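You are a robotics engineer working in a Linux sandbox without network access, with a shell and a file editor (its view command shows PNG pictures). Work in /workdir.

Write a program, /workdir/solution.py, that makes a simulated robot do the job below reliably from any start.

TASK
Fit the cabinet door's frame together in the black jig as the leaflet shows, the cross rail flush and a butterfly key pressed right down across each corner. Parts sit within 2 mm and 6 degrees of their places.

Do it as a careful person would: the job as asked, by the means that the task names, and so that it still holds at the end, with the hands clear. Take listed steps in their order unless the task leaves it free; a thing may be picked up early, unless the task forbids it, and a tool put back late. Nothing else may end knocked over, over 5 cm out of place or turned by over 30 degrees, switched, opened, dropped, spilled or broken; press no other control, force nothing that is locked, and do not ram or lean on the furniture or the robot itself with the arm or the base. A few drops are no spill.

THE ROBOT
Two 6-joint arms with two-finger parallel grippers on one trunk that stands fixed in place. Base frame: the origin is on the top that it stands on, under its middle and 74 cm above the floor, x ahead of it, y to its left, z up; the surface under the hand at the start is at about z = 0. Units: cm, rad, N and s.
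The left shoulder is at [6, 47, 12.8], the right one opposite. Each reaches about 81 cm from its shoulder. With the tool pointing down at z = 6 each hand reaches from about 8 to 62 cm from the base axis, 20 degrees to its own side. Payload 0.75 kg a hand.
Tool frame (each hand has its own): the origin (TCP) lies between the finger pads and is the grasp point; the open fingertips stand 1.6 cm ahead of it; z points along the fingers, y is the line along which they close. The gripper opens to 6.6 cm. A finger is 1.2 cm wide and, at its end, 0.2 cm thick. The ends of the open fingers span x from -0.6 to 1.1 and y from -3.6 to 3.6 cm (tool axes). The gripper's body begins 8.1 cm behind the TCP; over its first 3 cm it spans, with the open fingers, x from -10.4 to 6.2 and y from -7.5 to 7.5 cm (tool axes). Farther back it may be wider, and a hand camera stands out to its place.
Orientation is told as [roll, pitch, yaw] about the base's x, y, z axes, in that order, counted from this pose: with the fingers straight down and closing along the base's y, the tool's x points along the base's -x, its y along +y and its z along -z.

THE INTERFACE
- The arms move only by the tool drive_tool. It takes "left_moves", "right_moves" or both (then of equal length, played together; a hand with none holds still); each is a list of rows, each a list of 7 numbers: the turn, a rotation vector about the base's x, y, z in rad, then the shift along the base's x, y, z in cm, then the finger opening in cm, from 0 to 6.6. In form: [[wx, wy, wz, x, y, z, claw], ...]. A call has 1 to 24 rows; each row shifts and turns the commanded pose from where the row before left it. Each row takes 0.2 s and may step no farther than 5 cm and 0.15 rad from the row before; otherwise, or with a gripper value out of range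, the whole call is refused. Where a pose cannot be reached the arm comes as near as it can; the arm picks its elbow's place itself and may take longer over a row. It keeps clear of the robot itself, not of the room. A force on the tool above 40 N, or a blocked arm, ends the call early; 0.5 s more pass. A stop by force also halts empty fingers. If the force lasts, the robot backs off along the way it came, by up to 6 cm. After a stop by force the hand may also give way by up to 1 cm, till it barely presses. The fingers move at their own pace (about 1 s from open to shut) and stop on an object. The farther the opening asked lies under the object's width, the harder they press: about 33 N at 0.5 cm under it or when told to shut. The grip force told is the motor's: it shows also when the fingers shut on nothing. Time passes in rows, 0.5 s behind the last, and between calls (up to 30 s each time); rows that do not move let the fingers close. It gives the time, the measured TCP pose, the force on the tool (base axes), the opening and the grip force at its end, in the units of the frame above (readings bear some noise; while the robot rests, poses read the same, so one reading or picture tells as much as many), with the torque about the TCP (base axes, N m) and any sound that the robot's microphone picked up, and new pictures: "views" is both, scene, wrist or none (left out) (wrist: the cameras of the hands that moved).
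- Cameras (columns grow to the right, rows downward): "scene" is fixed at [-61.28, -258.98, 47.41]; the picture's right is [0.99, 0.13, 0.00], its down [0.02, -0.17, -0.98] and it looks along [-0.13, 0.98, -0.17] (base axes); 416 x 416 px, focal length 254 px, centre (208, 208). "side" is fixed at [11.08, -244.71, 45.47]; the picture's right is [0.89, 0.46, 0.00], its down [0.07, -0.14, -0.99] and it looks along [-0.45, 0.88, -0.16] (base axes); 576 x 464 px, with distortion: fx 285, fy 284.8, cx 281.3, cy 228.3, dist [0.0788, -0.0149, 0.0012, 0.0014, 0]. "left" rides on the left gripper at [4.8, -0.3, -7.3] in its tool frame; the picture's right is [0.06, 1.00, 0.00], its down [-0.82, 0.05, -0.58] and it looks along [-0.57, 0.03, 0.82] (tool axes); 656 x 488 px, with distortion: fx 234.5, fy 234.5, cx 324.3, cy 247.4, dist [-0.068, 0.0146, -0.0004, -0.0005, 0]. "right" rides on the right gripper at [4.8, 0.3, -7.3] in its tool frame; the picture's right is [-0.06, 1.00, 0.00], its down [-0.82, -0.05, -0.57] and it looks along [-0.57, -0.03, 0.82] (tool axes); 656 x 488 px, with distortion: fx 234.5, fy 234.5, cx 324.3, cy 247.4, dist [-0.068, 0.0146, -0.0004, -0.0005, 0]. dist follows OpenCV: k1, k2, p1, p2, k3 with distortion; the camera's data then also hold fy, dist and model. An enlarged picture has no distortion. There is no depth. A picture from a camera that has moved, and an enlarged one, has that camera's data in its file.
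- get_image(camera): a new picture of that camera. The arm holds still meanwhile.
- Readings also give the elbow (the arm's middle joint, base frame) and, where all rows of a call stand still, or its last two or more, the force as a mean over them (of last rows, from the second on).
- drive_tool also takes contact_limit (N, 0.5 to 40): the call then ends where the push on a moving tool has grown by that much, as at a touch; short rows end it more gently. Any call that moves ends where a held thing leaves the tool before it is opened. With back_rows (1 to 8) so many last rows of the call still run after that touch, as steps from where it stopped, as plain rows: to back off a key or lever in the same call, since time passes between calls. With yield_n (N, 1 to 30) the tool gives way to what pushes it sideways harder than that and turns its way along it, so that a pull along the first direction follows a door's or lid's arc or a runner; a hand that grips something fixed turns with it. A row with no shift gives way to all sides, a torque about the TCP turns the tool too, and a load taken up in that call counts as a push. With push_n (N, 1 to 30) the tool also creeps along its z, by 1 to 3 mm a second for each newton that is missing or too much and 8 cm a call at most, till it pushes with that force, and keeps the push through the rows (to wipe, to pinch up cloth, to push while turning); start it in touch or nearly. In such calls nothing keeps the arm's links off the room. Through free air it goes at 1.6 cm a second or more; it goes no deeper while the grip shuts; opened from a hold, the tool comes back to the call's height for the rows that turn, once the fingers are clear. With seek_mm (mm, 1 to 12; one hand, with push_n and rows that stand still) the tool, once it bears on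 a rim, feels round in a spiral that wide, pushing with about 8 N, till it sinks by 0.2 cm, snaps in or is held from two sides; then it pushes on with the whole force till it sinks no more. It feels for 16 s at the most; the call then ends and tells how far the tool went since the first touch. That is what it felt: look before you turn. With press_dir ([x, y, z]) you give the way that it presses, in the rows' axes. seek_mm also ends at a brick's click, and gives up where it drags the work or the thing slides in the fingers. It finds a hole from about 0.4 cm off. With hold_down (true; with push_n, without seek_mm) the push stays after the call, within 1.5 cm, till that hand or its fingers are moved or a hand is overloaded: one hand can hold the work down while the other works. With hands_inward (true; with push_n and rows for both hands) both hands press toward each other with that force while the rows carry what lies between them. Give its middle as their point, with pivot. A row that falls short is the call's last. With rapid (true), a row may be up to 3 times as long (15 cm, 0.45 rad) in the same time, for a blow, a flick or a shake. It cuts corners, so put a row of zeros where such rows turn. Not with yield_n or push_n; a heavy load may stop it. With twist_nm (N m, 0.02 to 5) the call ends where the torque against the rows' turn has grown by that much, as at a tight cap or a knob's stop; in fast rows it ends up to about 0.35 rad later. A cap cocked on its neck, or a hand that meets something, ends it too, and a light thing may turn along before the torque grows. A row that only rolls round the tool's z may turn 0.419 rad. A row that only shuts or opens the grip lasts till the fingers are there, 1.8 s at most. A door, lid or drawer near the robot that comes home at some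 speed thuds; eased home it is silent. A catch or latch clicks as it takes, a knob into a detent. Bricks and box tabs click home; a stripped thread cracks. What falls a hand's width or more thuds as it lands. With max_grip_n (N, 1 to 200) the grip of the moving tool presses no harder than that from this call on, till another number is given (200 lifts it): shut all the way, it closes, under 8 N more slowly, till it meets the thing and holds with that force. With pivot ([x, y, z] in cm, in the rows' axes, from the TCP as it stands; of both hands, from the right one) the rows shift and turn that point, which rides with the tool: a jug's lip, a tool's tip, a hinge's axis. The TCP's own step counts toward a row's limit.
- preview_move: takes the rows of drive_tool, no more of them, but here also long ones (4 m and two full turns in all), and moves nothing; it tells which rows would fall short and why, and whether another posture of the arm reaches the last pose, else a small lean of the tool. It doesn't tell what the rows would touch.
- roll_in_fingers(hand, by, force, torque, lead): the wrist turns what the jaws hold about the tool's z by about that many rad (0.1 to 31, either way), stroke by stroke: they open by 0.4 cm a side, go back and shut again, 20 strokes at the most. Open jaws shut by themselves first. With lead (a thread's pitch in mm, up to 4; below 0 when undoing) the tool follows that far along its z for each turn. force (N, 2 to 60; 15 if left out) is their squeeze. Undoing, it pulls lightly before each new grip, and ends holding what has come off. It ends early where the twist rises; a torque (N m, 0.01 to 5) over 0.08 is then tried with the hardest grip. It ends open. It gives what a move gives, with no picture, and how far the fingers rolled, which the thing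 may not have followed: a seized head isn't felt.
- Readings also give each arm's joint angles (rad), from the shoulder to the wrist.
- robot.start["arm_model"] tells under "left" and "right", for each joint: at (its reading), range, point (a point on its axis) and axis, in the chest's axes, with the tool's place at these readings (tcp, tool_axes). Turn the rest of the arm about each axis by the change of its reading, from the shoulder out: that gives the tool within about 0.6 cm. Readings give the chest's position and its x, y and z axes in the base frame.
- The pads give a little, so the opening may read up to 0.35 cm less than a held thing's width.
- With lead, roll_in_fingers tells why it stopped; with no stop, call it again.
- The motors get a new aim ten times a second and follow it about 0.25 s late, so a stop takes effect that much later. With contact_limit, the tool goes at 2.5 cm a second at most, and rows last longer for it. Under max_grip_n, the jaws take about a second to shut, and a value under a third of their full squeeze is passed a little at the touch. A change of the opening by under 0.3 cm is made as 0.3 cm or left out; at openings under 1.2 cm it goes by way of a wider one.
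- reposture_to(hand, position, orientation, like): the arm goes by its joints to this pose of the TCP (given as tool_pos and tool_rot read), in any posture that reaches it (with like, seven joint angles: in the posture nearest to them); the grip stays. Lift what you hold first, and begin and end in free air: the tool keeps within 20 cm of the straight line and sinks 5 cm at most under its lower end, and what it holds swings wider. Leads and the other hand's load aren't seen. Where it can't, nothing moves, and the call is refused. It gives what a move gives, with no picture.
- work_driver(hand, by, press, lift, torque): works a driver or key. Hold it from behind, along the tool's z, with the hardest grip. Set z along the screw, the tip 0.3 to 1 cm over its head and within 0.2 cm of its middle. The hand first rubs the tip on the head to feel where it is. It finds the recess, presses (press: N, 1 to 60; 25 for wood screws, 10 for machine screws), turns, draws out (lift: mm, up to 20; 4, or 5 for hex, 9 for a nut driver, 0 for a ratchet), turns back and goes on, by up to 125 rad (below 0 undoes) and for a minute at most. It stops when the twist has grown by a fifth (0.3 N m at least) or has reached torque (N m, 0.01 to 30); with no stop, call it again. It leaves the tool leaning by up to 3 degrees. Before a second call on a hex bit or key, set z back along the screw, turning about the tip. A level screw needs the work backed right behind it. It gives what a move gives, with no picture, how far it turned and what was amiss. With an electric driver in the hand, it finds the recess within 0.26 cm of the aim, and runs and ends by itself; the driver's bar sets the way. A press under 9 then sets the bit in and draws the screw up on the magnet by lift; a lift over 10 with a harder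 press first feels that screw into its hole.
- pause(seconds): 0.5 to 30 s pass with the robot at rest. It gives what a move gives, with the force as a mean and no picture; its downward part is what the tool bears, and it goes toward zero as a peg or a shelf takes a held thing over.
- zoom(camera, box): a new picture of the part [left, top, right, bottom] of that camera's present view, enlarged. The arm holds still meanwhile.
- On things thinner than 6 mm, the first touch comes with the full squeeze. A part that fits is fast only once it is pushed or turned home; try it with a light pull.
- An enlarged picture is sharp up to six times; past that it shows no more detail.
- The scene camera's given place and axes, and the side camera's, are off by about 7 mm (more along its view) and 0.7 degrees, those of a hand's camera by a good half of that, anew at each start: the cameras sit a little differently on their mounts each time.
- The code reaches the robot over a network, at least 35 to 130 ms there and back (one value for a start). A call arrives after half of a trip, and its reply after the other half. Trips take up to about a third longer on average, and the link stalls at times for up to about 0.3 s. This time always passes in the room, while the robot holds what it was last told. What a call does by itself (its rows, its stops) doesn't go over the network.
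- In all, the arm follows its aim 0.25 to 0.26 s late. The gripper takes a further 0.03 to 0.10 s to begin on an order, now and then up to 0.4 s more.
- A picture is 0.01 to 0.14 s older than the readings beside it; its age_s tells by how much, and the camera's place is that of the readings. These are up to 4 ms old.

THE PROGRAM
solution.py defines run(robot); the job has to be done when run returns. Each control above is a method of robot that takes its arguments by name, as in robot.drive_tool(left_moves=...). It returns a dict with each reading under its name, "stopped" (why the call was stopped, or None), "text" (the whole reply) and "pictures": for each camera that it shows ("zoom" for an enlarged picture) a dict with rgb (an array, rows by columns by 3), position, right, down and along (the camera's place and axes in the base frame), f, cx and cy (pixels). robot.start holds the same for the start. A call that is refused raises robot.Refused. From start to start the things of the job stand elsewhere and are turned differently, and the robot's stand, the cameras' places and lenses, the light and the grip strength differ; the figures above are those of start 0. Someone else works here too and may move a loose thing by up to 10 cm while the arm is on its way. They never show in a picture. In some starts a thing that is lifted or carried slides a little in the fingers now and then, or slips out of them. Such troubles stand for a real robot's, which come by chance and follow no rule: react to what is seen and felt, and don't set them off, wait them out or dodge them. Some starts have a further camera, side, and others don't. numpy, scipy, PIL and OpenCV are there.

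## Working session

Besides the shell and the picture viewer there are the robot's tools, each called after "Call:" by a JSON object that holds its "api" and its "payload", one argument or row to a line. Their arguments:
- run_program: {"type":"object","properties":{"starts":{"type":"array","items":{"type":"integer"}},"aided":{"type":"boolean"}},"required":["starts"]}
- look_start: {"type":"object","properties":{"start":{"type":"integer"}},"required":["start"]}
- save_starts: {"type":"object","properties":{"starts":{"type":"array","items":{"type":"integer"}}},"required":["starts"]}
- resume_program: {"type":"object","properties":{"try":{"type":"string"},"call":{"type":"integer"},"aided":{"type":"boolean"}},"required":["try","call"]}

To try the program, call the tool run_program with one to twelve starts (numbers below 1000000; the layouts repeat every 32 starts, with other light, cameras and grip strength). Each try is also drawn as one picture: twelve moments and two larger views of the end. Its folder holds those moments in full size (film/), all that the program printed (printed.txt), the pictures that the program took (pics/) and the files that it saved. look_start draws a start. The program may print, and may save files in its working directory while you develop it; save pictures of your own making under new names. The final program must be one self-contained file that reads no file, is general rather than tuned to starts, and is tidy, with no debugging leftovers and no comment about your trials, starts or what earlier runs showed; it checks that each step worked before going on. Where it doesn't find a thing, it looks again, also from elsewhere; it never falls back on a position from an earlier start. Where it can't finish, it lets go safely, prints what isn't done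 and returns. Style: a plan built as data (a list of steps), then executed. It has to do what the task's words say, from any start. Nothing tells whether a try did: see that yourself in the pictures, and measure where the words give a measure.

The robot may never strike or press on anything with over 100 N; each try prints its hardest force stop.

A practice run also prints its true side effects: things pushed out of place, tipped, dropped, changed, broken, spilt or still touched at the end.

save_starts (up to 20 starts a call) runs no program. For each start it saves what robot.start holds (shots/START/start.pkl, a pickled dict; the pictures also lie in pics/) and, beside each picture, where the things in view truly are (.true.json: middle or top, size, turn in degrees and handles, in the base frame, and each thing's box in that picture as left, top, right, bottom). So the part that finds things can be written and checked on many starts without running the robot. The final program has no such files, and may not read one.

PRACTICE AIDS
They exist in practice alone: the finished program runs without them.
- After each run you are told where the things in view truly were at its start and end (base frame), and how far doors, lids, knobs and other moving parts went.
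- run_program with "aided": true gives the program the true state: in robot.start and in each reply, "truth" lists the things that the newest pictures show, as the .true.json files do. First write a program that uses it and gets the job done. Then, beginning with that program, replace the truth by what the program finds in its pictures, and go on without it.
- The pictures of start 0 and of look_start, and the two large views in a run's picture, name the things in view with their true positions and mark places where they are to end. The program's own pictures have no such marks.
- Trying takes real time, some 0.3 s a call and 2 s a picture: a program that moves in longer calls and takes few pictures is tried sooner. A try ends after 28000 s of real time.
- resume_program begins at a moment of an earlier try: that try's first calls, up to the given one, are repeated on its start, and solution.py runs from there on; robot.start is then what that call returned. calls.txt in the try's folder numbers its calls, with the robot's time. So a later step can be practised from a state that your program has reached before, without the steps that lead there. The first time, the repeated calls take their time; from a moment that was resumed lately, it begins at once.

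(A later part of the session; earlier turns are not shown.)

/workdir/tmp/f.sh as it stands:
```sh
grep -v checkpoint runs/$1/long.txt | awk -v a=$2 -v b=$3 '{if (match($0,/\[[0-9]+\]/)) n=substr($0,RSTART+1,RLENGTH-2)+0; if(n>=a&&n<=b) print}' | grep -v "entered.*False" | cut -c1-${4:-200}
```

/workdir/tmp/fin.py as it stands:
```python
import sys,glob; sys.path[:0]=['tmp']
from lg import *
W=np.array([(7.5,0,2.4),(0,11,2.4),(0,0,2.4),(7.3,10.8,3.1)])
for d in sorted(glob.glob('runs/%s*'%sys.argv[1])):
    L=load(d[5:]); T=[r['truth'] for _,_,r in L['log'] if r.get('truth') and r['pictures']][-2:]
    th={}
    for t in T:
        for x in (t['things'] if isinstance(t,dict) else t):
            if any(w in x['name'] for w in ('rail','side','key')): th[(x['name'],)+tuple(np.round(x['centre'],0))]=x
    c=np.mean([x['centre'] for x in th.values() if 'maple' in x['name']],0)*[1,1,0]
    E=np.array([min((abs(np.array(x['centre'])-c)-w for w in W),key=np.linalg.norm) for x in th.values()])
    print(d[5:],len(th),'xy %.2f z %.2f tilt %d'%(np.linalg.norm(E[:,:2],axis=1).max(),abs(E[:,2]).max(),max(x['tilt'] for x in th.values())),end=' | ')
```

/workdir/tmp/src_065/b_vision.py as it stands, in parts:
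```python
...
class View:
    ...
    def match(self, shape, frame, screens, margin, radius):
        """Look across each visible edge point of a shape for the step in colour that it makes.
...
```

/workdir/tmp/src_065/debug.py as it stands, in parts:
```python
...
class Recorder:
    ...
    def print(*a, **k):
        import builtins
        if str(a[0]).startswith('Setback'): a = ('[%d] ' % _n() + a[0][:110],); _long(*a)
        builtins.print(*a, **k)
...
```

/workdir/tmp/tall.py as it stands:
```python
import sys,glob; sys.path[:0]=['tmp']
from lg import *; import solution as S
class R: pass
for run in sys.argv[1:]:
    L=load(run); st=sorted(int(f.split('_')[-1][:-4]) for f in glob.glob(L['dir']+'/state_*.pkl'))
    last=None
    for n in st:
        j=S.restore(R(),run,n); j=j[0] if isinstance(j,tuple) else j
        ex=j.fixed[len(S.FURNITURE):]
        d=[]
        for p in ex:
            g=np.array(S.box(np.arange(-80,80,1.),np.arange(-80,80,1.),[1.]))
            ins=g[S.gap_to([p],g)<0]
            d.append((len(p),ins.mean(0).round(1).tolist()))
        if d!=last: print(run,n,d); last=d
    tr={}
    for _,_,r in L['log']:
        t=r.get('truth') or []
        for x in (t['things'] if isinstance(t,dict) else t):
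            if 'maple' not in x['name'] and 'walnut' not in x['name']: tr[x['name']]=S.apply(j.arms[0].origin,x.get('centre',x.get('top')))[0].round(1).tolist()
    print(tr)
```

Call:
{"api": "run_program", "payload": {
  "starts": [191,192,193,194,195,196,197,198,199,200,201,202],
  "aided": true
}}

```text
start 191: the program ran to its end; ended at 1065 s after 740 calls; force stops 0; side effects: none; picture: runs/066_start191/film.png
truly, at the start (base frame, cm): long maple rail middle [36.8, 20.7, 0.9], turned 1.0 degrees; long maple rail middle [32.3, 27.7, 0.9], turned 1.0 degrees; short maple side middle [16.9, -20.6, 0.9], turned 0.0 degrees; short maple side middle [30.5, -27.4, 0.9], turned -177.0 degrees; walnut cross rail middle [35.3, 36.8, 0.9], turned 172.0 degrees; walnut butterfly key middle [29.5, -34.5, 1.0], turned -108.0 degrees; walnut butterfly key middle [41.0, -35.9, 1.0], turned 139.0 degrees; cabinet door leaflet middle [55.2, -6.7, 13.3], turned -96.0 degrees
truly, at the end (base frame, cm): long maple rail middle [23.5, 0.0, 2.4], turned -90.0 degrees; long maple rail middle [38.5, 0.1, 2.4], turned 90.0 degrees; short maple side middle [31.0, 11.0, 2.4], turned 180.0 degrees; short maple side middle [30.9, -11.0, 2.4], turned 0.0 degrees; walnut cross rail middle [31.0, 0.0, 2.4], turned 0.0 degrees; walnut butterfly key middle [38.3, 10.9, 3.1], turned -44.0 degrees; walnut butterfly key middle [23.7, -10.8, 3.1], turned 135.0 degrees; walnut butterfly key middle [38.2, -10.8, 3.1], turned -135.0 degrees; walnut butterfly key middle [23.7, 10.8, 3.1], turned -135.0 degrees; spindle knob middle [33.0, 66.0, 18.7], turned -90.0 degrees; clamping washer middle [33.0, 66.0, 17.0], turned -90.0 degrees; worn sanding sleeve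 middle [33.0, 66.0, 12.4], turned -90.0 degrees; new sanding sleeve middle [26.0, 48.5, 3.8], turned -90.0 degrees; cabinet door leaflet middle [55.2, -6.7, 13.3], turned -96.0 degrees; blue scrap tray middle [29.0, 88.5, 1.8], turned -90.0 degrees; sanding machine leaflet middle [57.4, 87.5, 13.3], turned -90.0 degrees
[71] survey llsscbbbb tall 2 cal [6, 6]
l8/0 l9/0 s13/0 s12/0 [248] Setback in 'fit the right side': the right arm was stopped (stopped in row 6 (right hand): the held thing left
[296] survey scbbbb tall 2 cal [12, 8]
s14/0 c13/1 b9/0 b12/1 b9/0 b12/1 b10/0 b11/0 b10/1 The frame is fitted together.
calls 740 real 729 s, cpu 75 s

start 192: the program ran to its end; ended at 1242 s after 831 calls; force stops 0; side effects: none; picture: runs/066_start192/film.png
truly, at the start (base frame, cm): long maple rail middle [34.6, 17.5, 0.9], turned 175.0 degrees; long maple rail middle [37.6, 25.2, 0.9], turned 1.0 degrees; short maple side middle [28.0, -26.0, 0.9], turned -5.0 degrees; short maple side middle [39.4, -33.7, 0.9], turned 172.0 degrees; walnut cross rail middle [28.7, 37.5, 0.9], turned 178.0 degrees; walnut butterfly key middle [25.3, -38.2, 1.0], turned 110.0 degrees; walnut butterfly key middle [22.2, -44.6, 1.0], turned 51.0 degrees; walnut butterfly key middle [35.6, -47.3, 1.0], turned 120.0 degrees; walnut butterfly key middle [43.3, -39.6, 1.0], turned 5.0 degrees; cabinet door leaflet middle [62.0, -3.3, 13.3], turned -89.0 degrees
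truly, at the end (base frame, cm): long maple rail middle [28.5, -5.0, 2.4], turned -90.0 degrees; long maple rail middle [43.5, -5.0, 2.4], turned 90.0 degrees; short maple side middle [35.9, 6.0, 2.4], turned -180.0 degrees; short maple side middle [36.0, -16.0, 2.4], turned 0.0 degrees; walnut cross rail middle [36.0, -5.1, 2.4], turned -180.0 degrees; walnut butterfly key middle [28.7, 5.8, 3.1], turned 47.0 degrees; walnut butterfly key middle [28.7, -15.8, 3.1], turned 135.0 degrees; walnut butterfly key middle [43.2, 5.9, 3.1], turned 135.0 degrees; walnut butterfly key middle [43.3, -15.8, 3.1], turned 45.0 degrees; worn sanding sleeve middle [38.0, 61.0, 12.4], turned -90.0 degrees; cabinet door leaflet middle [62.0, -3.3, 13.3], turned -89.0 degrees; new sanding sleeve middle [31.0, 43.5, 3.8], turned -90.0 degrees; blue scrap tray middle [34.0, 83.5, 1.8], turned -90.0 degrees
[71] survey llsscbbbb tall 2 cal [6, 6]
l8/0 l13/2 l9/0 s8/0 s29/12! s45/14! [327] Setback in 'fit the left side': the short side has shifted in the fingers
[393] survey sscbbbb tall 2 cal [10, 8]
s18/1 s18/0 c8/0 c14/3 b8/0 b8/0 b6/1 b11/1 b8/0 The frame is fitted together.
calls 831 real 826 s, cpu 78 s

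start 193: the program ran to its end; ended at 1054 s after 705 calls; force stops 0; side effects: none; picture: runs/066_start193/film.png
truly, at the start (base frame, cm): long maple rail middle [39.8, 20.1, 0.9], turned -1.0 degrees; long maple rail middle [34.0, 27.9, 0.9], turned -6.0 degrees; short maple side middle [24.5, -20.0, 0.9], turned 0.0 degrees; short maple side middle [28.2, -29.2, 0.9], turned -171.0 degrees; walnut cross rail middle [39.7, 37.7, 0.9], turned -26.0 degrees; walnut butterfly key middle [32.2, -37.0, 1.0], turned -12.0 degrees; walnut butterfly key middle [13.9, -27.9, 1.0], turned -71.0 degrees; walnut butterfly key middle [43.3, -36.5, 1.0], turned 79.0 degrees; walnut butterfly key middle [49.8, -34.0, 1.0], turned -1.0 degrees; cabinet door leaflet middle [56.5, -5.5, 13.3], turned -91.0 degrees; new sanding sleeve middle [26.0, 48.5, 3.8], turned -90.0 degrees
truly, at the end (base frame, cm): long maple rail middle [38.5, -0.1, 2.4], turned 90.0 degrees; long maple rail middle [23.5, 0.0, 2.4], turned -90.0 degrees; short maple side middle [31.0, -11.0, 2.4], turned 0.0 degrees; short maple side middle [31.0, 11.0, 2.4], turned -180.0 degrees; walnut cross rail middle [31.0, -0.1, 2.4], turned 180.0 degrees; walnut butterfly key middle [38.3, -10.9, 3.1], turned -135.0 degrees; walnut butterfly key middle [38.3, 10.8, 3.1], turned 134.0 degrees; walnut butterfly key middle [23.7, 10.8, 3.1], turned 45.0 degrees; walnut butterfly key middle [23.7, -10.8, 3.1], turned -45.0 degrees; worn sanding sleeve middle [33.0, 66.0, 12.4], turned -90.0 degrees; new sanding sleeve middle [26.0, 48.5, 3.8], turned -90.0 degrees; cabinet door leaflet middle [56.5, -5.5, 13.3], turned -91.0 degrees; blue scrap tray middle [29.0, 88.5, 1.8],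 turned -90.0 degrees; sanding machine leaflet middle [57.4, 87.5, 13.3], turned -90.0 degrees
[72] survey llsscbbbb tall 2 cal [6, 6]
[92] Setback in 'fit the far rail': the left arm was stopped (stopped in row 11 (left hand): the held thing left th
[139] survey llsscbbbb tall 2 cal [8, 6]
l7/0 l10/0 s12/0 s11/0 s12/0 c11/1 b11/0 b11/1 b11/0 b11/0 b10/1 ?b b9/0 The frame is fitted together.
calls 705 real 711 s, cpu 81 s

start 194: the program ran to its end; ended at 1175 s after 765 calls; force stops 0; side effects: none; picture: runs/066_start194/film.png
truly, at the start (base frame, cm): long maple rail middle [27.1, -5.9, 0.9], turned 0.0 degrees; long maple rail middle [21.4, 5.0, 0.9], turned -162.0 degrees; short maple side middle [15.5, -28.2, 0.9], turned -121.0 degrees; short maple side middle [13.0, -66.7, 0.9], turned 167.0 degrees; walnut cross rail middle [45.0, 12.9, 0.9], turned 149.0 degrees; walnut butterfly key middle [33.4, -54.3, 1.0], turned 80.0 degrees; walnut butterfly key middle [16.2, -55.3, 1.0], turned 68.0 degrees; walnut butterfly key middle [51.8, -69.8, 1.0], turned -156.0 degrees; walnut butterfly key middle [45.1, -46.2, 1.0], turned -95.0 degrees; spindle knob middle [38.0, 41.0, 18.7], turned -90.0 degrees; clamping washer middle [38.0, 41.0, 17.0], turned -90.0 degrees; worn sanding sleeve middle [38.0, 41.0, 12.4], turned -90.0 degrees; blue scrap tray middle [34.0, 63.5, 1.8], turned -90.0 degrees; sanding machine leaflet middle [62.4, 62.5, 13.3], turned -90.0 degrees; new sanding sleeve middle [31.0, 23.5, 3.8], turned -90.0 degrees; cabinet door leaflet middle [61.7, -27.1, 13.3], turned -87.0 degrees
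truly, at the end (base frame, cm): long maple rail middle [43.5, -25.0, 2.4], turned 90.0 degrees; long maple rail middle [28.5, -25.0, 2.4], turned -90.0 degrees; short maple side middle [36.0, -36.0, 2.4], turned 0.0 degrees; short maple side middle [35.9, -14.0, 2.4], turned -180.0 degrees; walnut cross rail middle [36.0, -25.0, 2.4], turned 180.0 degrees; walnut butterfly key middle [28.7, -14.2, 3.1], turned 46.0 degrees; walnut butterfly key middle [28.7, -35.8, 3.1], turned -45.0 degrees; walnut butterfly key middle [43.3, -14.2, 3.1], turned 135.0 degrees; walnut butterfly key middle [43.3, -35.8, 3.1], turned -135.0 degrees; cabinet door leaflet middle [61.7, -27.1, 13.3], turned -87.0 degrees; blue scrap tray middle [34.0, 63.5, 1.8], turned -90.0 degrees; worn sanding sleeve middle [38.0, 41.0, 12.4], turned -90.0 degrees; sanding machine leaflet middle [62.4, 62.5, 13.3], turned -90.0 degrees
[73] survey llsscbbbb tall 2 cal [6, 6]
[76] Setback in 'fit the far rail': the long rail is no longer where it was
[121] survey llsscbbbb tall 2 cal [6, 6]
l18/0 l11/0 s17/0 [267] Setback in 'fit the right side': the right arm was stopped (stopped in row 6 (right hand): the held thing left
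[313] survey scbbbb tall 2 cal [6, 14]
s12/0 [373] Setback in 'fit the cross rail': the left arm was stopped (stopped in row 5 (left hand): the held thing left t
[420] survey cbbbb tall 2 cal [7, 16]
c8/0 c12/0 b10/2 b9/0 b10/0 b8/0 b10/0 The frame is fitted together.
calls 765 real 864 s, cpu 158 s

start 195: the program ran to its end; ended at 987 s after 650 calls; force stops 0; side effects: none; picture: runs/066_start195/film.png
truly, at the start (base frame, cm): long maple rail middle [31.5, 21.5, 0.9], turned 0.0 degrees; long maple rail middle [38.6, 28.5, 0.9], turned 1.0 degrees; short maple side middle [31.4, -23.0, 0.9], turned -1.0 degrees; short maple side middle [19.3, -29.5, 0.9], turned 179.0 degrees; walnut cross rail middle [32.7, 43.0, 0.9], turned 77.0 degrees; walnut butterfly key middle [28.7, -37.4, 1.0], turned -18.0 degrees; walnut butterfly key middle [33.1, -30.7, 1.0], turned 115.0 degrees; walnut butterfly key middle [47.4, -29.9, 1.0], turned -129.0 degrees; cabinet door leaflet middle [57.1, -1.7, 13.3], turned -92.0 degrees; new sanding sleeve middle [26.0, 48.5, 3.8], turned -90.0 degrees
truly, at the end (base frame, cm): long maple rail middle [23.5, 0.0, 2.4], turned -90.0 degrees; long maple rail middle [38.5, 0.0, 2.4], turned 90.0 degrees; short maple side middle [31.0, -11.0, 2.4], turned 0.0 degrees; short maple side middle [31.0, 11.0, 2.4], turned 180.0 degrees; walnut cross rail middle [31.0, 0.0, 2.4], turned 0.0 degrees; walnut butterfly key middle [38.3, 10.8, 3.1], turned 135.0 degrees; walnut butterfly key middle [23.7, 10.8, 3.1], turned 45.0 degrees; walnut butterfly key middle [38.3, -10.8, 3.1], turned -135.0 degrees; walnut butterfly key middle [23.7, -10.8, 3.1], turned 135.0 degrees; worn sanding sleeve middle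 [33.0, 66.0, 12.4], turned -90.0 degrees; new sanding sleeve middle [26.0, 48.5, 3.8], turned -90.0 degrees; cabinet door leaflet middle [57.1, -1.7, 13.3], turned -92.0 degrees; blue scrap tray middle [29.0, 88.5, 1.8], turned -90.0 degrees; sanding machine leaflet middle [57.4, 87.5, 13.3], turned -90.0 degrees
[71] survey llsscbbbb tall 2 cal [6, 6]
l11/0 l10/0 s8/0 s23/0 s15/1 c14/0 b10/0 b8/1 b12/0 b12/2 b13/1 b10/1 The frame is fitted together.
calls 650 real 656 s, cpu 51 s

start 196: the program ran to its end; ended at 1250 s after 811 calls; force stops 0; side effects: none; picture: runs/066_start196/film.png
truly, at the start (base frame, cm): long maple rail middle [34.1, 16.1, 0.9], turned 4.0 degrees; long maple rail middle [28.0, 27.5, 0.9], turned 0.0 degrees; short maple side middle [16.9, -19.5, 0.9], turned -94.0 degrees; short maple side middle [33.4, -28.2, 0.9], turned -17.0 degrees; walnut cross rail middle [48.3, 38.0, 0.9], turned 158.0 degrees; walnut butterfly key middle [21.2, -34.9, 1.0], turned -101.0 degrees; walnut butterfly key middle [25.0, -42.7, 1.0], turned -107.0 degrees; walnut butterfly key middle [46.5, -34.8, 1.0], turned -7.0 degrees; walnut butterfly key middle [45.1, -41.9, 1.0], turned 140.0 degrees; cabinet door leaflet middle [60.8, -12.9, 13.3], turned -87.0 degrees; new sanding sleeve middle [31.0, 43.5, 3.8], turned -90.0 degrees
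truly, at the end (base frame, cm): long maple rail middle [28.5, -5.0, 2.4], turned -90.0 degrees; long maple rail middle [43.5, -5.0, 2.4], turned 90.0 degrees; short maple side middle [36.1, -16.0, 2.4], turned 0.0 degrees; short maple side middle [36.0, 6.0, 2.4], turned -180.0 degrees; walnut cross rail middle [36.0, -5.0, 2.4], turned 0.0 degrees; walnut butterfly key middle [28.8, -15.8, 3.1], turned 136.0 degrees; walnut butterfly key middle [43.3, -15.8, 3.1], turned -135.0 degrees; walnut butterfly key middle [43.3, 5.8, 3.1], turned -45.0 degrees; walnut butterfly key middle [28.7, 5.8, 3.1], turned -135.0 degrees; spindle knob middle [38.0, 61.0, 18.7], turned -90.0 degrees; clamping washer middle [38.0, 61.0, 17.0], turned -90.0 degrees; worn sanding sleeve middle [38.0, 61.0, 12.4], turned -90.0 degrees; cabinet door leaflet middle [60.8, -12.9, 13.3], turned -87.0 degrees; blue scrap tray middle [34.0, 83.5, 1.8], turned -90.0 degrees; new sanding sleeve middle [31.0, 43.5, 3.8], turned -90.0 degrees
[71] survey llsscbbbb tall 2 cal [6, 6]
[76] Setback in 'fit the far rail': the long rail is no longer where it was
[118] survey llsscbbbb tall 2 cal [6, 6]
l8/0 l10/2 l20/0 s9/0 s17/0 [347] Setback in 'fit the right side': the right arm was stopped (stopped in row 12 (right hand): the held thing lef
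[395] survey scbbbb tall 2 cal [10, 10]
[410] Setback in 'fit the right side': the right arm was stopped (stopped in row 5 (right hand): the held thing left
[458] survey scbbbb tall 2 cal [10, 12]
s18/3 c9/0 c13/3 b7/1 b10/1 b7/0 b8/1 The frame is fitted together.
calls 811 real 869 s, cpu 111 s

start 197: the program ran to its end; ended at 1185 s after 774 calls; force stops 0; side effects: none; picture: runs/066_start197/film.png
truly, at the start (base frame, cm): long maple rail middle [35.5, 17.0, 0.9], turned 0.0 degrees; long maple rail middle [21.1, 25.4, 0.9], turned 179.0 degrees; short maple side middle [26.3, -26.3, 0.9], turned 14.0 degrees; short maple side middle [44.1, -45.2, 0.9], turned -177.0 degrees; walnut cross rail middle [31.9, 33.3, 0.9], turned 159.0 degrees; walnut butterfly key middle [19.5, -52.2, 1.0], turned 92.0 degrees; walnut butterfly key middle [31.2, -44.1, 1.0], turned 27.0 degrees; walnut butterfly key middle [42.1, -25.6, 1.0], turned 105.0 degrees; walnut butterfly key middle [53.7, -35.6, 1.0], turned -143.0 degrees; cabinet door leaflet middle [61.8, -4.9, 13.3], turned -90.0 degrees
truly, at the end (base frame, cm): long maple rail middle [28.5, -5.0, 2.4], turned -90.0 degrees; long maple rail middle [43.5, -5.0, 2.4], turned 90.0 degrees; short maple side middle [36.0, 6.0, 2.4], turned 180.0 degrees; short maple side middle [35.9, -16.0, 2.4], turned 0.0 degrees; walnut cross rail middle [36.0, -5.0, 2.4], turned 180.0 degrees; walnut butterfly key middle [28.7, -15.8, 3.1], turned 135.0 degrees; walnut butterfly key middle [43.3, 5.8, 3.1], turned 136.0 degrees; walnut butterfly key middle [28.7, 5.8, 3.1], turned 45.0 degrees; walnut butterfly key middle [43.3, -15.8, 3.1], turned 45.0 degrees; spindle knob middle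 [38.0, 61.0, 18.7], turned -90.0 degrees; clamping washer middle [38.0, 61.0, 17.0], turned -90.0 degrees; worn sanding sleeve middle [38.0, 61.0, 12.4], turned -90.0 degrees; cabinet door leaflet middle [61.8, -4.9, 13.3], turned -90.0 degrees; new sanding sleeve middle [31.0, 43.5, 3.8], turned -90.0 degrees; blue scrap tray middle [34.0, 83.5, 1.8], turned -90.0 degrees
[71] survey llsscbbbb tall 2 cal [6, 6]
l9/0 l12/0 l8/1 s10/0 s17/0 s12/0 c8/0 c14/2 b10/0 b13/1 [519] Setback in 'fit the near left key': the butterfly key is no longer where it was
[563] survey bbb tall 2 cal [12, 12]
b10/0 b12/0 b12/0 b11/1 The frame is fitted together.
calls 774 real 801 s, cpu 108 s

start 198: the program ran to its end; ended at 965 s after 650 calls; force stops 0; side effects: none; picture: runs/066_start198/film.png
truly, at the start (base frame, cm): long maple rail middle [36.2, 6.1, 0.9], turned -6.0 degrees; long maple rail middle [35.7, 13.3, 0.9], turned 0.0 degrees; short maple side middle [12.7, -17.7, 0.9], turned 55.0 degrees; short maple side middle [40.6, -53.6, 0.9], turned 75.0 degrees; walnut cross rail middle [46.6, 20.8, 0.9], turned -2.0 degrees; walnut butterfly key middle [31.6, -48.6, 1.0], turned -171.0 degrees; walnut butterfly key middle [27.1, -41.3, 1.0], turned 9.0 degrees; walnut butterfly key middle [43.8, -36.0, 1.0], turned 108.0 degrees; walnut butterfly key middle [50.4, -39.5, 1.0], turned -163.0 degrees; new sanding sleeve middle [31.0, 33.5, 3.8], turned -90.0 degrees; cabinet door leaflet middle [62.4, -15.0, 13.3], turned -90.0 degrees
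truly, at the end (base frame, cm): long maple rail middle [28.5, -15.0, 2.4], turned -90.0 degrees; long maple rail middle [43.5, -15.0, 2.4], turned 90.0 degrees; short maple side middle [36.0, -26.0, 2.4], turned 0.0 degrees; short maple side middle [36.0, -4.0, 2.4], turned -180.0 degrees; walnut cross rail middle [36.0, -15.0, 2.4], turned 0.0 degrees; walnut butterfly key middle [28.7, -4.2, 3.1], turned -135.0 degrees; walnut butterfly key middle [43.3, -4.2, 3.1], turned 135.0 degrees; walnut butterfly key middle [43.3, -25.8, 3.1], turned -135.0 degrees; walnut butterfly key middle [28.7, -25.8, 3.1], turned 135.0 degrees; spindle knob middle [38.0, 51.0, 18.7], turned -90.0 degrees; clamping washer middle [38.0, 51.0, 17.0], turned -90.0 degrees; worn sanding sleeve middle [38.0, 51.0, 12.4], turned -90.0 degrees; blue scrap tray middle [34.0, 73.5, 1.8], turned -90.0 degrees; cabinet door leaflet middle [62.4, -15.0, 13.3], turned -90.0 degrees; new sanding sleeve middle [31.0, 33.5, 3.8], turned -90.0 degrees; sanding machine leaflet middle [62.4, 72.5, 13.3], turned -90.0 degrees
[74] survey llsscbbbb tall 3 cal [6, 6]
l9/0 l9/0 l9/0 l10/0 s26/6 s17/3 c10/0 c12/0 b9/0 b11/0 b9/0 b13/1 The frame is fitted together.
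calls 650 real 642 s, cpu 52 s

start 199: the program ran to its end; ended at 1038 s after 718 calls; force stops 0; side effects: none; picture: runs/066_start199/film.png
truly, at the start (base frame, cm): long maple rail middle [29.2, 19.5, 0.9], turned -1.0 degrees; long maple rail middle [25.2, 28.2, 0.9], turned 170.0 degrees; short maple side middle [18.5, -22.6, 0.9], turned 87.0 degrees; short maple side middle [58.7, -40.2, 0.9], turned -95.0 degrees; walnut cross rail middle [49.9, 34.9, 0.9], turned -171.0 degrees; walnut butterfly key middle [19.3, -46.2, 1.0], turned 51.0 degrees; walnut butterfly key middle [24.4, -38.5, 1.0], turned 96.0 degrees; walnut butterfly key middle [36.2, -35.8, 1.0], turned 139.0 degrees; walnut butterfly key middle [35.9, -30.2, 1.0], turned 161.0 degrees; cabinet door leaflet middle [60.7, -4.8, 13.3], turned -90.0 degrees; new sanding sleeve middle [31.0, 43.5, 3.8], turned -90.0 degrees
truly, at the end (base frame, cm): long maple rail middle [43.5, -5.0, 2.4], turned 90.0 degrees; long maple rail middle [28.5, -5.0, 2.4], turned -90.0 degrees; short maple side middle [36.0, 6.0, 2.4], turned -180.0 degrees; short maple side middle [36.0, -16.0, 2.4], turned 0.0 degrees; walnut cross rail middle [36.0, -5.0, 2.4], turned 180.0 degrees; walnut butterfly key middle [28.7, -15.8, 3.1], turned -45.0 degrees; walnut butterfly key middle [43.3, -15.8, 3.1], turned -136.0 degrees; walnut butterfly key middle [43.3, 5.8, 3.1], turned 135.0 degrees; walnut butterfly key middle [28.7, 5.8, 3.1], turned 45.0 degrees; worn sanding sleeve middle [38.0, 61.0, 12.4], turned -90.0 degrees; cabinet door leaflet middle [60.7, -4.8, 13.3], turned -90.0 degrees; new sanding sleeve middle [31.0, 43.5, 3.8], turned -90.0 degrees
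[72] survey llsscbbbb tall 2 cal [6, 6]
l9/0 l7/0 l8/0 s8/0 s17/0 s13/0 c10/0 c20/0 b9/0 b19/0 b7/0 b13/0 b15/0 b9/0 The frame is fitted together.
calls 718 real 734 s, cpu 99 s

start 200: the program ran to its end; ended at 1079 s after 703 calls; force stops 0; side effects: none; picture: runs/066_start200/film.png
truly, at the start (base frame, cm): long maple rail middle [27.5, 21.4, 0.9], turned 3.0 degrees; long maple rail middle [38.3, 29.9, 0.9], turned 4.0 degrees; short maple side middle [26.1, -19.6, 0.9], turned 176.0 degrees; short maple side middle [32.7, -31.0, 0.9], turned 155.0 degrees; walnut cross rail middle [27.0, 43.1, 0.9], turned 179.0 degrees; walnut butterfly key middle [18.0, -33.2, 1.0], turned 142.0 degrees; walnut butterfly key middle [19.9, -45.1, 1.0], turned -156.0 degrees; walnut butterfly key middle [51.2, -29.5, 1.0], turned -96.0 degrees; walnut butterfly key middle [48.2, -34.2, 1.0], turned 151.0 degrees; cabinet door leaflet middle [56.9, -1.7, 13.3], turned -92.0 degrees; new sanding sleeve middle [26.0, 48.5, 3.8], turned -90.0 degrees
truly, at the end (base frame, cm): long maple rail middle [23.5, 0.0, 2.4], turned -90.0 degrees; long maple rail middle [38.5, 0.0, 2.4], turned 90.0 degrees; short maple side middle [30.9, 11.0, 2.4], turned -180.0 degrees; short maple side middle [31.0, -11.0, 2.4], turned 0.0 degrees; walnut cross rail middle [31.0, 0.0, 2.4], turned 0.0 degrees; walnut butterfly key middle [23.7, 10.8, 3.1], turned 46.0 degrees; walnut butterfly key middle [23.8, -10.8, 3.1], turned 135.0 degrees; walnut butterfly key middle [38.3, -10.8, 3.1], turned -135.0 degrees; walnut butterfly key middle [38.2, 10.8, 3.1], turned -45.0 degrees; worn sanding sleeve middle [33.0, 66.0, 12.4], turned -90.0 degrees; new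 sanding sleeve middle [26.0, 48.5, 3.8], turned -90.0 degrees; cabinet door leaflet middle [56.9, -1.7, 13.3], turned -92.0 degrees; blue scrap tray middle [29.0, 88.5, 1.8], turned -90.0 degrees; sanding machine leaflet middle [57.3, 87.5, 13.3], turned -90.0 degrees
[71] survey llsscbbbb tall 2 cal [6, 6]
l8/0 l9/0 s9/0 s18/0 s12/0 c11/0 b10/0 b9/0 b9/0 b8/1 b9/0 b9/1 b8/0 b11/0 The frame is fitted together.
calls 703 real 769 s, cpu 104 s

start 201: the program ran to its end; ended at 980 s after 677 calls; force stops 0; side effects: none; picture: runs/066_start201/film.png
truly, at the start (base frame, cm): long maple rail middle [23.8, 21.7, 0.9], turned -3.0 degrees; long maple rail middle [31.5, 29.5, 0.9], turned 0.0 degrees; short maple side middle [33.9, -43.0, 0.9], turned -16.0 degrees; short maple side middle [8.1, -18.1, 0.9], turned 24.0 degrees; walnut cross rail middle [7.7, 29.7, 0.9], turned 12.0 degrees; walnut butterfly key middle [30.9, -21.4, 1.0], turned -119.0 degrees; walnut butterfly key middle [42.8, -31.2, 1.0], turned -7.0 degrees; walnut butterfly key middle [41.6, -23.7, 1.0], turned 163.0 degrees; cabinet door leaflet middle [56.7, -3.7, 13.3], turned -89.0 degrees
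truly, at the end (base frame, cm): long maple rail middle [38.5, 0.0, 2.4], turned 90.0 degrees; long maple rail middle [23.5, 0.0, 2.4], turned -90.0 degrees; short maple side middle [31.0, -11.0, 2.4], turned 0.0 degrees; short maple side middle [31.0, 11.0, 2.4], turned 180.0 degrees; walnut cross rail middle [31.0, 0.0, 2.4], turned 0.0 degrees; walnut butterfly key middle [23.6, -10.8, 3.1], turned 135.0 degrees; walnut butterfly key middle [38.3, 10.8, 3.1], turned 134.0 degrees; walnut butterfly key middle [23.7, 10.8, 3.1], turned -135.0 degrees; walnut butterfly key middle [38.3, -10.8, 3.1], turned -136.0 degrees; spindle knob middle [33.0, 66.0, 18.7], turned -90.0 degrees; clamping washer middle [33.0, 66.0, 17.0], turned -90.0 degrees; worn sanding sleeve middle [33.0, 66.0, 12.4], turned -90.0 degrees; new sanding sleeve middle [26.0, 48.5, 3.8], turned -90.0 degrees; cabinet door leaflet middle [56.7, -3.7, 13.3], turned -89.0 degrees; blue scrap tray middle [29.0, 88.5, 1.8], turned -90.0 degrees; sanding machine leaflet middle [57.3, 87.5, 13.3], turned -90.0 degrees
[71] survey llsscbbbb tall 2 cal [6, 6]
l8/0 l10/0 s10/0 s15/0 s12/0 c10/0 b9/0 b9/3 b11/0 b9/0 b13/1 [568] Setback in 'fit the near right key': the butterfly key is no longer where it was
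[612] survey b tall 2 cal [18, 10]
b8/0 The frame is fitted together.
calls 677 real 650 s, cpu 60 s

start 202: the program ran to its end; ended at 1284 s after 814 calls; force stops 0; side effects: none; picture: runs/066_start202/film.png
truly, at the start (base frame, cm): long maple rail middle [35.4, 19.6, 0.9], turned -5.0 degrees; long maple rail middle [50.1, 28.2, 0.9], turned 2.0 degrees; short maple side middle [25.4, -25.6, 0.9], turned 128.0 degrees; short maple side middle [50.9, -36.3, 0.9], turned -55.0 degrees; walnut cross rail middle [49.4, 43.2, 0.9], turned 138.0 degrees; walnut butterfly key middle [30.6, -38.6, 1.0], turned -128.0 degrees; walnut butterfly key middle [23.6, -47.7, 1.0], turned -16.0 degrees; walnut butterfly key middle [46.7, -23.4, 1.0], turned -60.0 degrees; cabinet door leaflet middle [61.4, 0.2, 13.3], turned -92.0 degrees; new sanding sleeve middle [31.0, 48.5, 3.8], turned -90.0 degrees
truly, at the end (base frame, cm): long maple rail middle [43.5, 0.1, 2.4], turned 90.0 degrees; long maple rail middle [28.5, 0.0, 2.4], turned -90.0 degrees; short maple side middle [35.9, 11.0, 2.4], turned -180.0 degrees; short maple side middle [36.0, -11.0, 2.4], turned 0.0 degrees; walnut cross rail middle [36.0, 0.0, 2.4], turned 0.0 degrees; walnut butterfly key middle [28.6, 10.8, 3.1], turned 46.0 degrees; walnut butterfly key middle [43.3, 10.9, 3.1], turned 136.0 degrees; walnut butterfly key middle [28.7, -10.8, 3.1], turned 135.0 degrees; walnut butterfly key middle [43.3, -10.7, 3.1], turned -134.0 degrees; worn sanding sleeve middle [38.0, 66.0, 12.4], turned -90.0 degrees; new sanding sleeve middle [31.0, 48.5, 3.8], turned -90.0 degrees; cabinet door leaflet middle [61.4, 0.2, 13.3], turned -92.0 degrees; blue scrap tray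 middle [34.0, 88.5, 1.8], turned -90.0 degrees
[72] survey llsscbbbb tall 2 cal [6, 6]
[88] Setback in 'fit the far rail': the left arm was stopped (stopped in row 6 (left hand): the held thing left the
[139] survey llsscbbbb tall 2 cal [8, 8]
l14/0 [185] Setback in 'fit the near rail': the long rail is no longer where it was
[226] survey lsscbbbb tall 2 cal [10, 8]
l9/0 s10/0 s16/0 [366] Setback in 'fit the right side': the right arm was stopped (stopped in row 6 (right hand): the held thing left
[414] survey scbbbb tall 2 cal [14, 10]
s16/0 c13/0 b12/0 b12/0 b9/0 b9/1 b8/0 b8/0 The frame is fitted together.
calls 814 real 905 s, cpu 142 s
```

```bash
cd /workdir; python tmp/fin.py 066; sh tmp/f.sh 066_start192 130 480 260; python tmp/tall.py 066_start198
```

```text
066_start191 9 xy 0.08 z 0.00 tilt 0 | 066_start192 9 xy 0.12 z 0.00 tilt 0 | 066_start193 9 xy 0.08 z 0.00 tilt 0 | 066_start194 9 xy 0.08 z 0.00 tilt 0 | 066_start195 9 xy 0.00 z 0.00 tilt 0 | 066_start196 9 xy 0.08 z 0.00 tilt 0 | 066_start197 9 xy 0.08 z 0.00 tilt 0 | 066_start198 9 xy 0.00 z 0.00 tilt 0 | 066_start199 9 xy 0.00 z 0.00 tilt 0 | 066_start200 9 xy 0.12 z 0.00 tilt 0 | 066_start201 9 xy 0.10 z 0.00 tilt 0 | 066_start202 9 xy 0.08 z 0.00 tilt 0 |   [141] settle True n 13 wig 2 -0.5,0.6,9.4(-2) -0.4,0.1,9.3(-2) -0.1,-0.1,9.3(1) 0.8,1.2,6.9(2) 0.7,0.9,4.4(2) 0.8,1.1,3.8(4) 0.5,1.1,3.6*(5) 0.6,1.0,0.2*(4) 5 -7 3 F -5 -5 6
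  [148] confirm far rail True R0.94/766 R0.94/766 R0.46/753 0.08 -0.00 0.04 -0.013 0.003 -0.000
[148] near rail left span 4.0 cost 0.4 lean 0.15 spot -1.3 
  [152] locate R1.00/250 -0.06 0.08 -0.05 -0.00
  [158] locate R0.98/247 0.01 -0.02 -0.02 -0.00
  [168] load w 3.94 R0.95/219 R0.95/219 R0.95/219 R0.71/225 R0.95/219 R0.95/219 R0.71/225 -0.121 0.026 -0.090 -0.002 -0.007 -0.003
  [170] load w 3.94 R0.79/219 R0.79/219 R0.79/220 R0.59/223 R0.79/219 R0.79/219 R0.59/222 -0.018 -0.015 0.012 -0.001 -0.000 0.000
  [170] gauge J0.95/58 0.057 -0.055 0.072 -0.002 -0.002 -0.001
  [181] settle True n 9 wig 0 1.9,1.8,14.1(-0) 0.2,0.6,13.8(-1) 1.0,0.7,13.4(0) -0.2,-0.2,10.1(-0) -0.6,0.6,8.5(2) 0.0,1.0,4.1(2) 0.2,0.9,2.1(1) -0.1,0.9,0.3(4) 8 -4 2 F 5 -6 6
  [188] confirm near rail True R0.88/713 R0.88/713 R0.83/646 -0.00 -0.01 0.03 0.019 -0.003 -0.001
[188] left side right span 4.0 cost 1.0 lean 0.00 spot 0.0 RELAY -23 5 -2
  [192] locate S1.00/206 -0.03 0.08 -0.02 0.00
  [198] locate S1.00/192 -0.00 0.01 -0.01 0.00
  [207] load w 3.92 S1.00/149 S1.00/149 S1.00/149 S1.00/149 S1.00/149 S1.00/149 S1.00/149 0.024 0.072 0.062 0.003 0.000 0.000
  [209] load w 3.92 S0.84/148 S0.84/148 S0.84/148 S0.84/148 S0.84/148 S0.84/148 S0.84/148 -0.000 0.005 0.002 0.002 -0.000 0.000
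  [219] settle True n 8 wig 0 0.4,-0.4,21.4(1) 0.5,-0.3,19.1(2) 0.5,-0.6,14.2(2) -0.0,-0.2,8.5(0) -0.2,-0.3,5.2(0) -0.7,0.3,2.2(0) -0.6,0.8,0.6(1) -0.8,1.5,0.2(3) 10 1 0 F -0 2 10
[222] left side left span 4.0 cost 0.0 lean 0.00 spot 0.0 
  [227] locate S1.00/204 0.10 -0.20 0.15 -0.00
  [233] locate S1.00/193 -0.03 0.01 -0.01 -0.00
  [241] load w 3.92 S0.08/146 S0.24/168 S0.15/171 S0.15/147 S0.25/168 S0.16/171 S0.60/133 -1.322 0.012 -0.600 0.000 -0.358 -0.004
  [244] load w 3.89 S0.54/129 S0.54/129 S0.57/126 S0.54/127 S0.54/128 S0.57/126 S0.55/127 -0.169 0.020 0.020 0.000 -0.019 0.006
  [244] gauge J0.83/83 0.039 0.097 0.012 -0.000 -0.001 -0.000
  [274] settle False n 29 wig 12 -1.2,0.8,11.4*(10) -0.5,-1.5,10.8*(10) -0.6,-1.1,10.1*(11) -0.2,-0.7,10.2*(11) 0.7,-0.9,8.8*(10) 1.8,0.1,8.5*(11) 1.2,1.1,7.8*(10) 0.1,-0.1,6.7*(9) 19 -8 -6 F -0 4 12
  [277] load w 3.92 S0.56/124 S0.57/122 S0.55/124 S0.58/123 S0.59/123 S0.59/123 S0.58/123 -0.415 -0.012 0.340 0.001 -0.104 -0.002
  [277] gauge J0.86/96 0.051 0.082 0.043 0.000 -0.001 -0.001
  [324] settle False n 45 wig 14 -0.6,0.3,8.3*(10) 0.2,-1.2,6.8*(10) -4.7,-1.0,4.9*(9) -5.2,0.7,5.2*(10) -6.2,0.3,5.4*(10) -7.1,1.2,5.6*(11) -8.7,3.9,6.0*(11) -11.9,6.1,6.5*(10) 3 72 -81 F -0 -2 13
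[327] Setback in 'fit the left side': the short side has shifted in the fingers
  [393] search short side -11 35 -1 cpu 14 3.5 -28.7 -1.4 t0.01 | -9.2 35.0 -1.5 t0.02
[393] survey sscbbbb tall 2 cal [10, 8]
[393] left side left span 4.0 cost 0.0 lean 0.00 spot 0.0 
  [397] locate S1.00/202 -0.01 -0.02 0.05 0.00
  [403] locate S1.00/192 -0.03 -0.05 0.00 0.00
  [412] load w 3.92 S0.97/143 S0.97/143 S0.97/143 S0.97/143 S0.97/143 S0.97/143 S0.97/143 0.272 -0.039 -0.009 -0.004 -0.003 0.003
  [415] load w 3.92 S0.84/143 S0.84/143 S0.85/143 S0.84/143 S0.84/143 S0.84/143 S0.85/143 0.012 0.016 0.001 -0.001 -0.002 -0.001
  [415] gauge J0.88/49 -0.002 0.013 -0.013 0.001 0.001 -0.000
  [434] settle True n 18 wig 1 -0.5,-0.8,11.7(-0) -0.4,-0.7,11.7(0) -0.4,-0.6,11.7(1) -0.7,1.1,11.6(2) 1.0,-0.1,8.6(2) 0.4,0.3,6.6(3) 0.5,-0.3,4.8(4) 1.3,-0.6,1.5*(1) 7 5 0 F -5 7 0
  [441] confirm left side True S0.93/519 S0.92/519 S0.35/490 0.12 -0.05 0.01 0.013 -0.006 -0.001
[441] right side right span 4.0 cost 0.0 lean 0.00 spot 0.0 
  [446] locate S1.00/207 -0.09 0.12 -0.05 -0.00
  [452] locate S1.00/195 0.03 0.03 -0.03 0.00
  [460] load w 3.92 S0.98/151 S0.98/151 S0.98/151 S0.98/151 S0.98/151 S0.98/151 S0.98/151 0.069 0.084 -0.010 -0.004 -0.016 0.000
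  [463] load w 3.92 S0.77/151 S0.77/151 S0.77/151 S0.40/149 S0.77/151 S0.77/151 S0.40/149 -0.001 -0.016 -0.000 -0.002 -0.001 -0.000
  [463] gauge J0.88/69 -0.006 0.025 0.065 -0.002 0.001 0.002
066_start198 74 [(5, [26.0, 0.0, 1.0]), (18, [-4.0, 48.7, 1.0]), (18, [-6.5, 47.5, 1.0])]
{'new sanding sleeve': [-5.2, 48.3, 2.2], 'cabinet door leaflet': [26.3, -0.2, 11.7], 'spindle knob': [1.8, 65.8, 17.1], 'clamping washer': [1.8, 65.8, 15.4], 'worn sanding sleeve': [1.8, 65.8, 10.8], 'rubber drum': [1.8, 65.8, 10.9], 'sanding machine leaflet': [26.1, 87.3, 11.7], 'blue scrap tray': [-2.3, 88.3, 0.2]}
```

```bash
cd /workdir && python tmp/ov.py 066_start192 233 330 1 3
```

```text
(no output)
```

View /workdir/tmp/a.png

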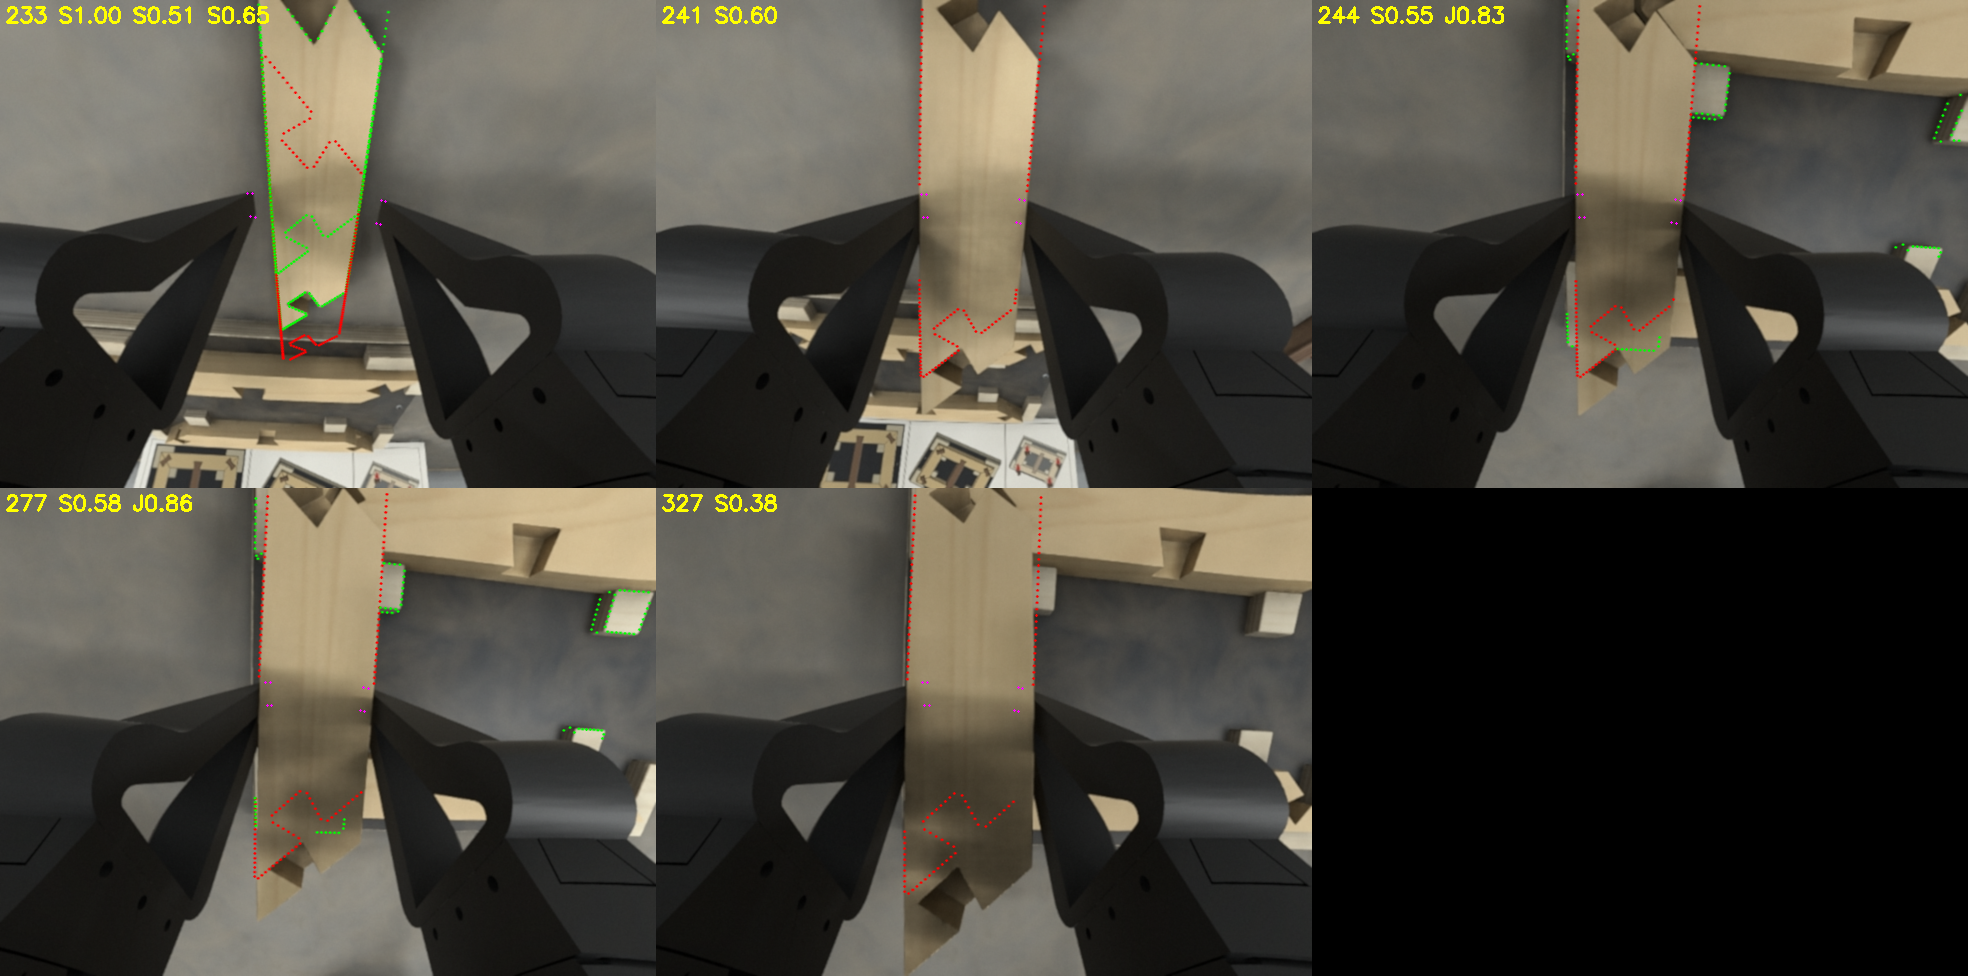

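```bash
cd /workdir && cat > tmp/ld.py <<'E'
import glob,re,collections,numpy as np
D=collections.defaultdict(list)
for f in sorted(glob.glob('runs/0[56]*/long.txt')):
    if int(f[5:8])<57: continue
    for l in open(f):
        m=re.match(r'\s+\[(\d+)\] load w (\S+) ((?:[RSCK]\d\.\d\d/\d+ )+)(.*)',l)
        if m:
            sc=[float(x[1:5]) for x in m[3].split()]; d=np.array(m[4].split(),float)
            D[m[3][0]].append((max(sc),sc[0],f[5:-9],int(m[1]),d))
for k,v in D.items():
    s=np.array([x[0] for x in v]); print(k,len(v),np.percentile(s,[0,0.5,1,2,5,10,50]).round(2))
    for x in sorted(v,key=lambda x:x[0])[:7]: print('   low',*x[:4],x[4])
    for x in sorted(v,key=lambda x:-abs(x[4][3:]).max())[:5]: print('   turn',*x[:4],x[4])
E
python tmp/ld.py
```

```text
R 390 [0.54 0.77 0.79 0.8  0.82 0.86 0.95]
   low 0.54 0.23 064_start171 94 [ 0.063  0.136 -0.546  0.005 -0.026 -0.023]
   low 0.72 0.65 058_start116 206 [ 0.185 -0.053 -0.063  0.002 -0.005 -0.   ]
   low 0.77 0.59 066_start193 193 [-0.032  0.003 -0.251 -0.001  0.022  0.001]
   low 0.78 0.78 065_start179 212 [-0.061 -0.076 -0.029  0.002 -0.01  -0.004]
   low 0.79 0.79 063_start167 93 [-0.008  0.    -0.004 -0.001 -0.001 -0.   ]
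   low 0.79 0.79 066_start192 170 [-0.018 -0.015  0.012 -0.001 -0.     0.   ]
   low 0.79 0.78 066_start196 174 [-0.012 -0.001  0.017 -0.     0.001  0.   ]
   turn 1.0 1.0 058_start121 92 [-0.072  0.024 -0.59   0.002  0.071  0.   ]
   turn 0.88 0.88 059_start131 174 [ 0.052  0.005 -0.58  -0.001 -0.056  0.001]
   turn 0.97 0.32 063_start137 130 [-0.054 -0.047 -0.445 -0.001 -0.054  0.002]
   turn 0.88 0.38 063_start165 178 [-0.074  0.013 -0.295  0.001  0.054  0.007]
   turn 0.91 0.91 063_start163 129 [-0.044  0.009 -0.543 -0.004  0.053  0.002]
S 439 [0.57 0.6  0.66 0.7  0.74 0.79 0.94]
   low 0.57 0.54 066_start192 244 [-0.169  0.02   0.02   0.    -0.019  0.006]
   low 0.59 0.56 066_start192 277 [-0.415 -0.012  0.34   0.001 -0.104 -0.002]
   low 0.6 0.08 066_start192 241 [-1.322  0.012 -0.6    0.    -0.358 -0.004]
   low 0.62 0.62 065_start181 221 [ 0.033 -0.003  0.003 -0.     0.004 -0.002]
   low 0.65 0.65 060_start31 839 [-0.008  0.022 -0.023  0.001  0.002 -0.   ]
   low 0.67 0.43 059_start137 213 [-0.014  0.001 -0.455 -0.     0.009  0.001]
   low 0.67 0.67 063_start163 203 [-0.    -0.     0.006  0.    -0.002  0.   ]
   turn 0.6 0.08 066_start192 241 [-1.322  0.012 -0.6    0.    -0.358 -0.004]
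   turn 0.87 0.19 057_start64 260 [ 0.211  0.001  0.081 -0.003 -0.278  0.001]
   turn 0.59 0.56 066_start192 277 [-0.415 -0.012  0.34   0.001 -0.104 -0.002]
   turn 0.74 0.31 059_start136 274 [-0.021  0.065 -0.471 -0.     0.034  0.009]
   turn 0.71 0.71 059_start136 272 [-0.028  0.049  0.203 -0.002 -0.03  -0.006]
C 234 [0.75 0.75 0.77 0.78 0.81 0.83 0.88]
   low 0.75 0.67 063_start160 428 [ 0.06  -0.021 -0.154  0.002 -0.048  0.009]
   low 0.75 0.55 066_start196 559 [ 0.114 -0.044  0.358 -0.001  0.031 -0.002]
   low 0.76 0.66 059_start142 411 [-0.124 -0.026 -0.051  0.003  0.01  -0.002]
   low 0.78 0.77 057_start59 271 [-0.    -0.005 -0.029 -0.005 -0.007 -0.002]
   low 0.78 0.78 058_start121 431 [ 0.052  0.061  0.075 -0.013 -0.003 -0.008]
   low 0.78 0.73 063_start165 474 [-0.082 -0.015  0.031  0.002  0.024  0.003]
   low 0.8 0.8 058_start114 314 [ 0.003 -0.001 -0.026 -0.005 -0.006  0.001]
   turn 0.94 0.55 059_start136 427 [-0.258  0.036 -0.667  0.001  0.166  0.017]
   turn 0.98 0.98 063_start168 293 [-0.134  0.008 -0.299 -0.001  0.068  0.002]
   turn 0.93 0.85 064_start177 393 [-0.024  0.037  0.293 -0.001  0.049  0.   ]
   turn 0.75 0.67 063_start160 428 [ 0.06  -0.021 -0.154  0.002 -0.048  0.009]
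   turn 0.92 0.69 058_start121 592 [-0.084  0.069 -0.152 -0.047 -0.002 -0.004]
K 901 [0.68 0.72 0.74 0.76 0.79 0.81 0.92]
   low 0.68 0.65 059_start151 385 [ 0.058 -0.209 -0.051 -0.092  0.003  0.004]
   low 0.7 0.41 058_start103 653 [ 0.068 -0.199  0.03  -0.012 -0.001  0.004]
   low 0.7 0.7 059_start142 616 [ 0.008 -0.014  0.003 -0.008  0.001  0.003]
   low 0.7 0.57 063_start161 459 [ 0.015 -0.219 -0.054 -0.025 -0.002  0.001]
   low 0.71 0.7 063_start168 549 [-0.028  0.025  0.002  0.021  0.02   0.005]
   low 0.72 0.41 057_start59 373 [ 0.177 -0.305 -0.001 -0.004  0.007 -0.007]
   low 0.72 0.24 057_start64 487 [ 0.018 -0.307  0.119 -0.022  0.001 -0.004]
   turn 0.84 0.32 063_start166 742 [-0.039 -0.822  0.234 -0.402  0.009  0.016]
   turn 1.0 0.97 063_start165 533 [-0.005  0.332  0.032  0.164  0.002  0.001]
   turn 0.96 0.96 063_start165 697 [-0.004 -0.279 -0.033 -0.149 -0.001  0.002]
   turn 0.99 0.97 063_start166 603 [-0.012 -0.282 -0.123 -0.145 -0.001  0.001]
   turn 0.91 0.86 064_start170 626 [ 0.261 -0.014  0.109 -0.004 -0.145  0.008]
```

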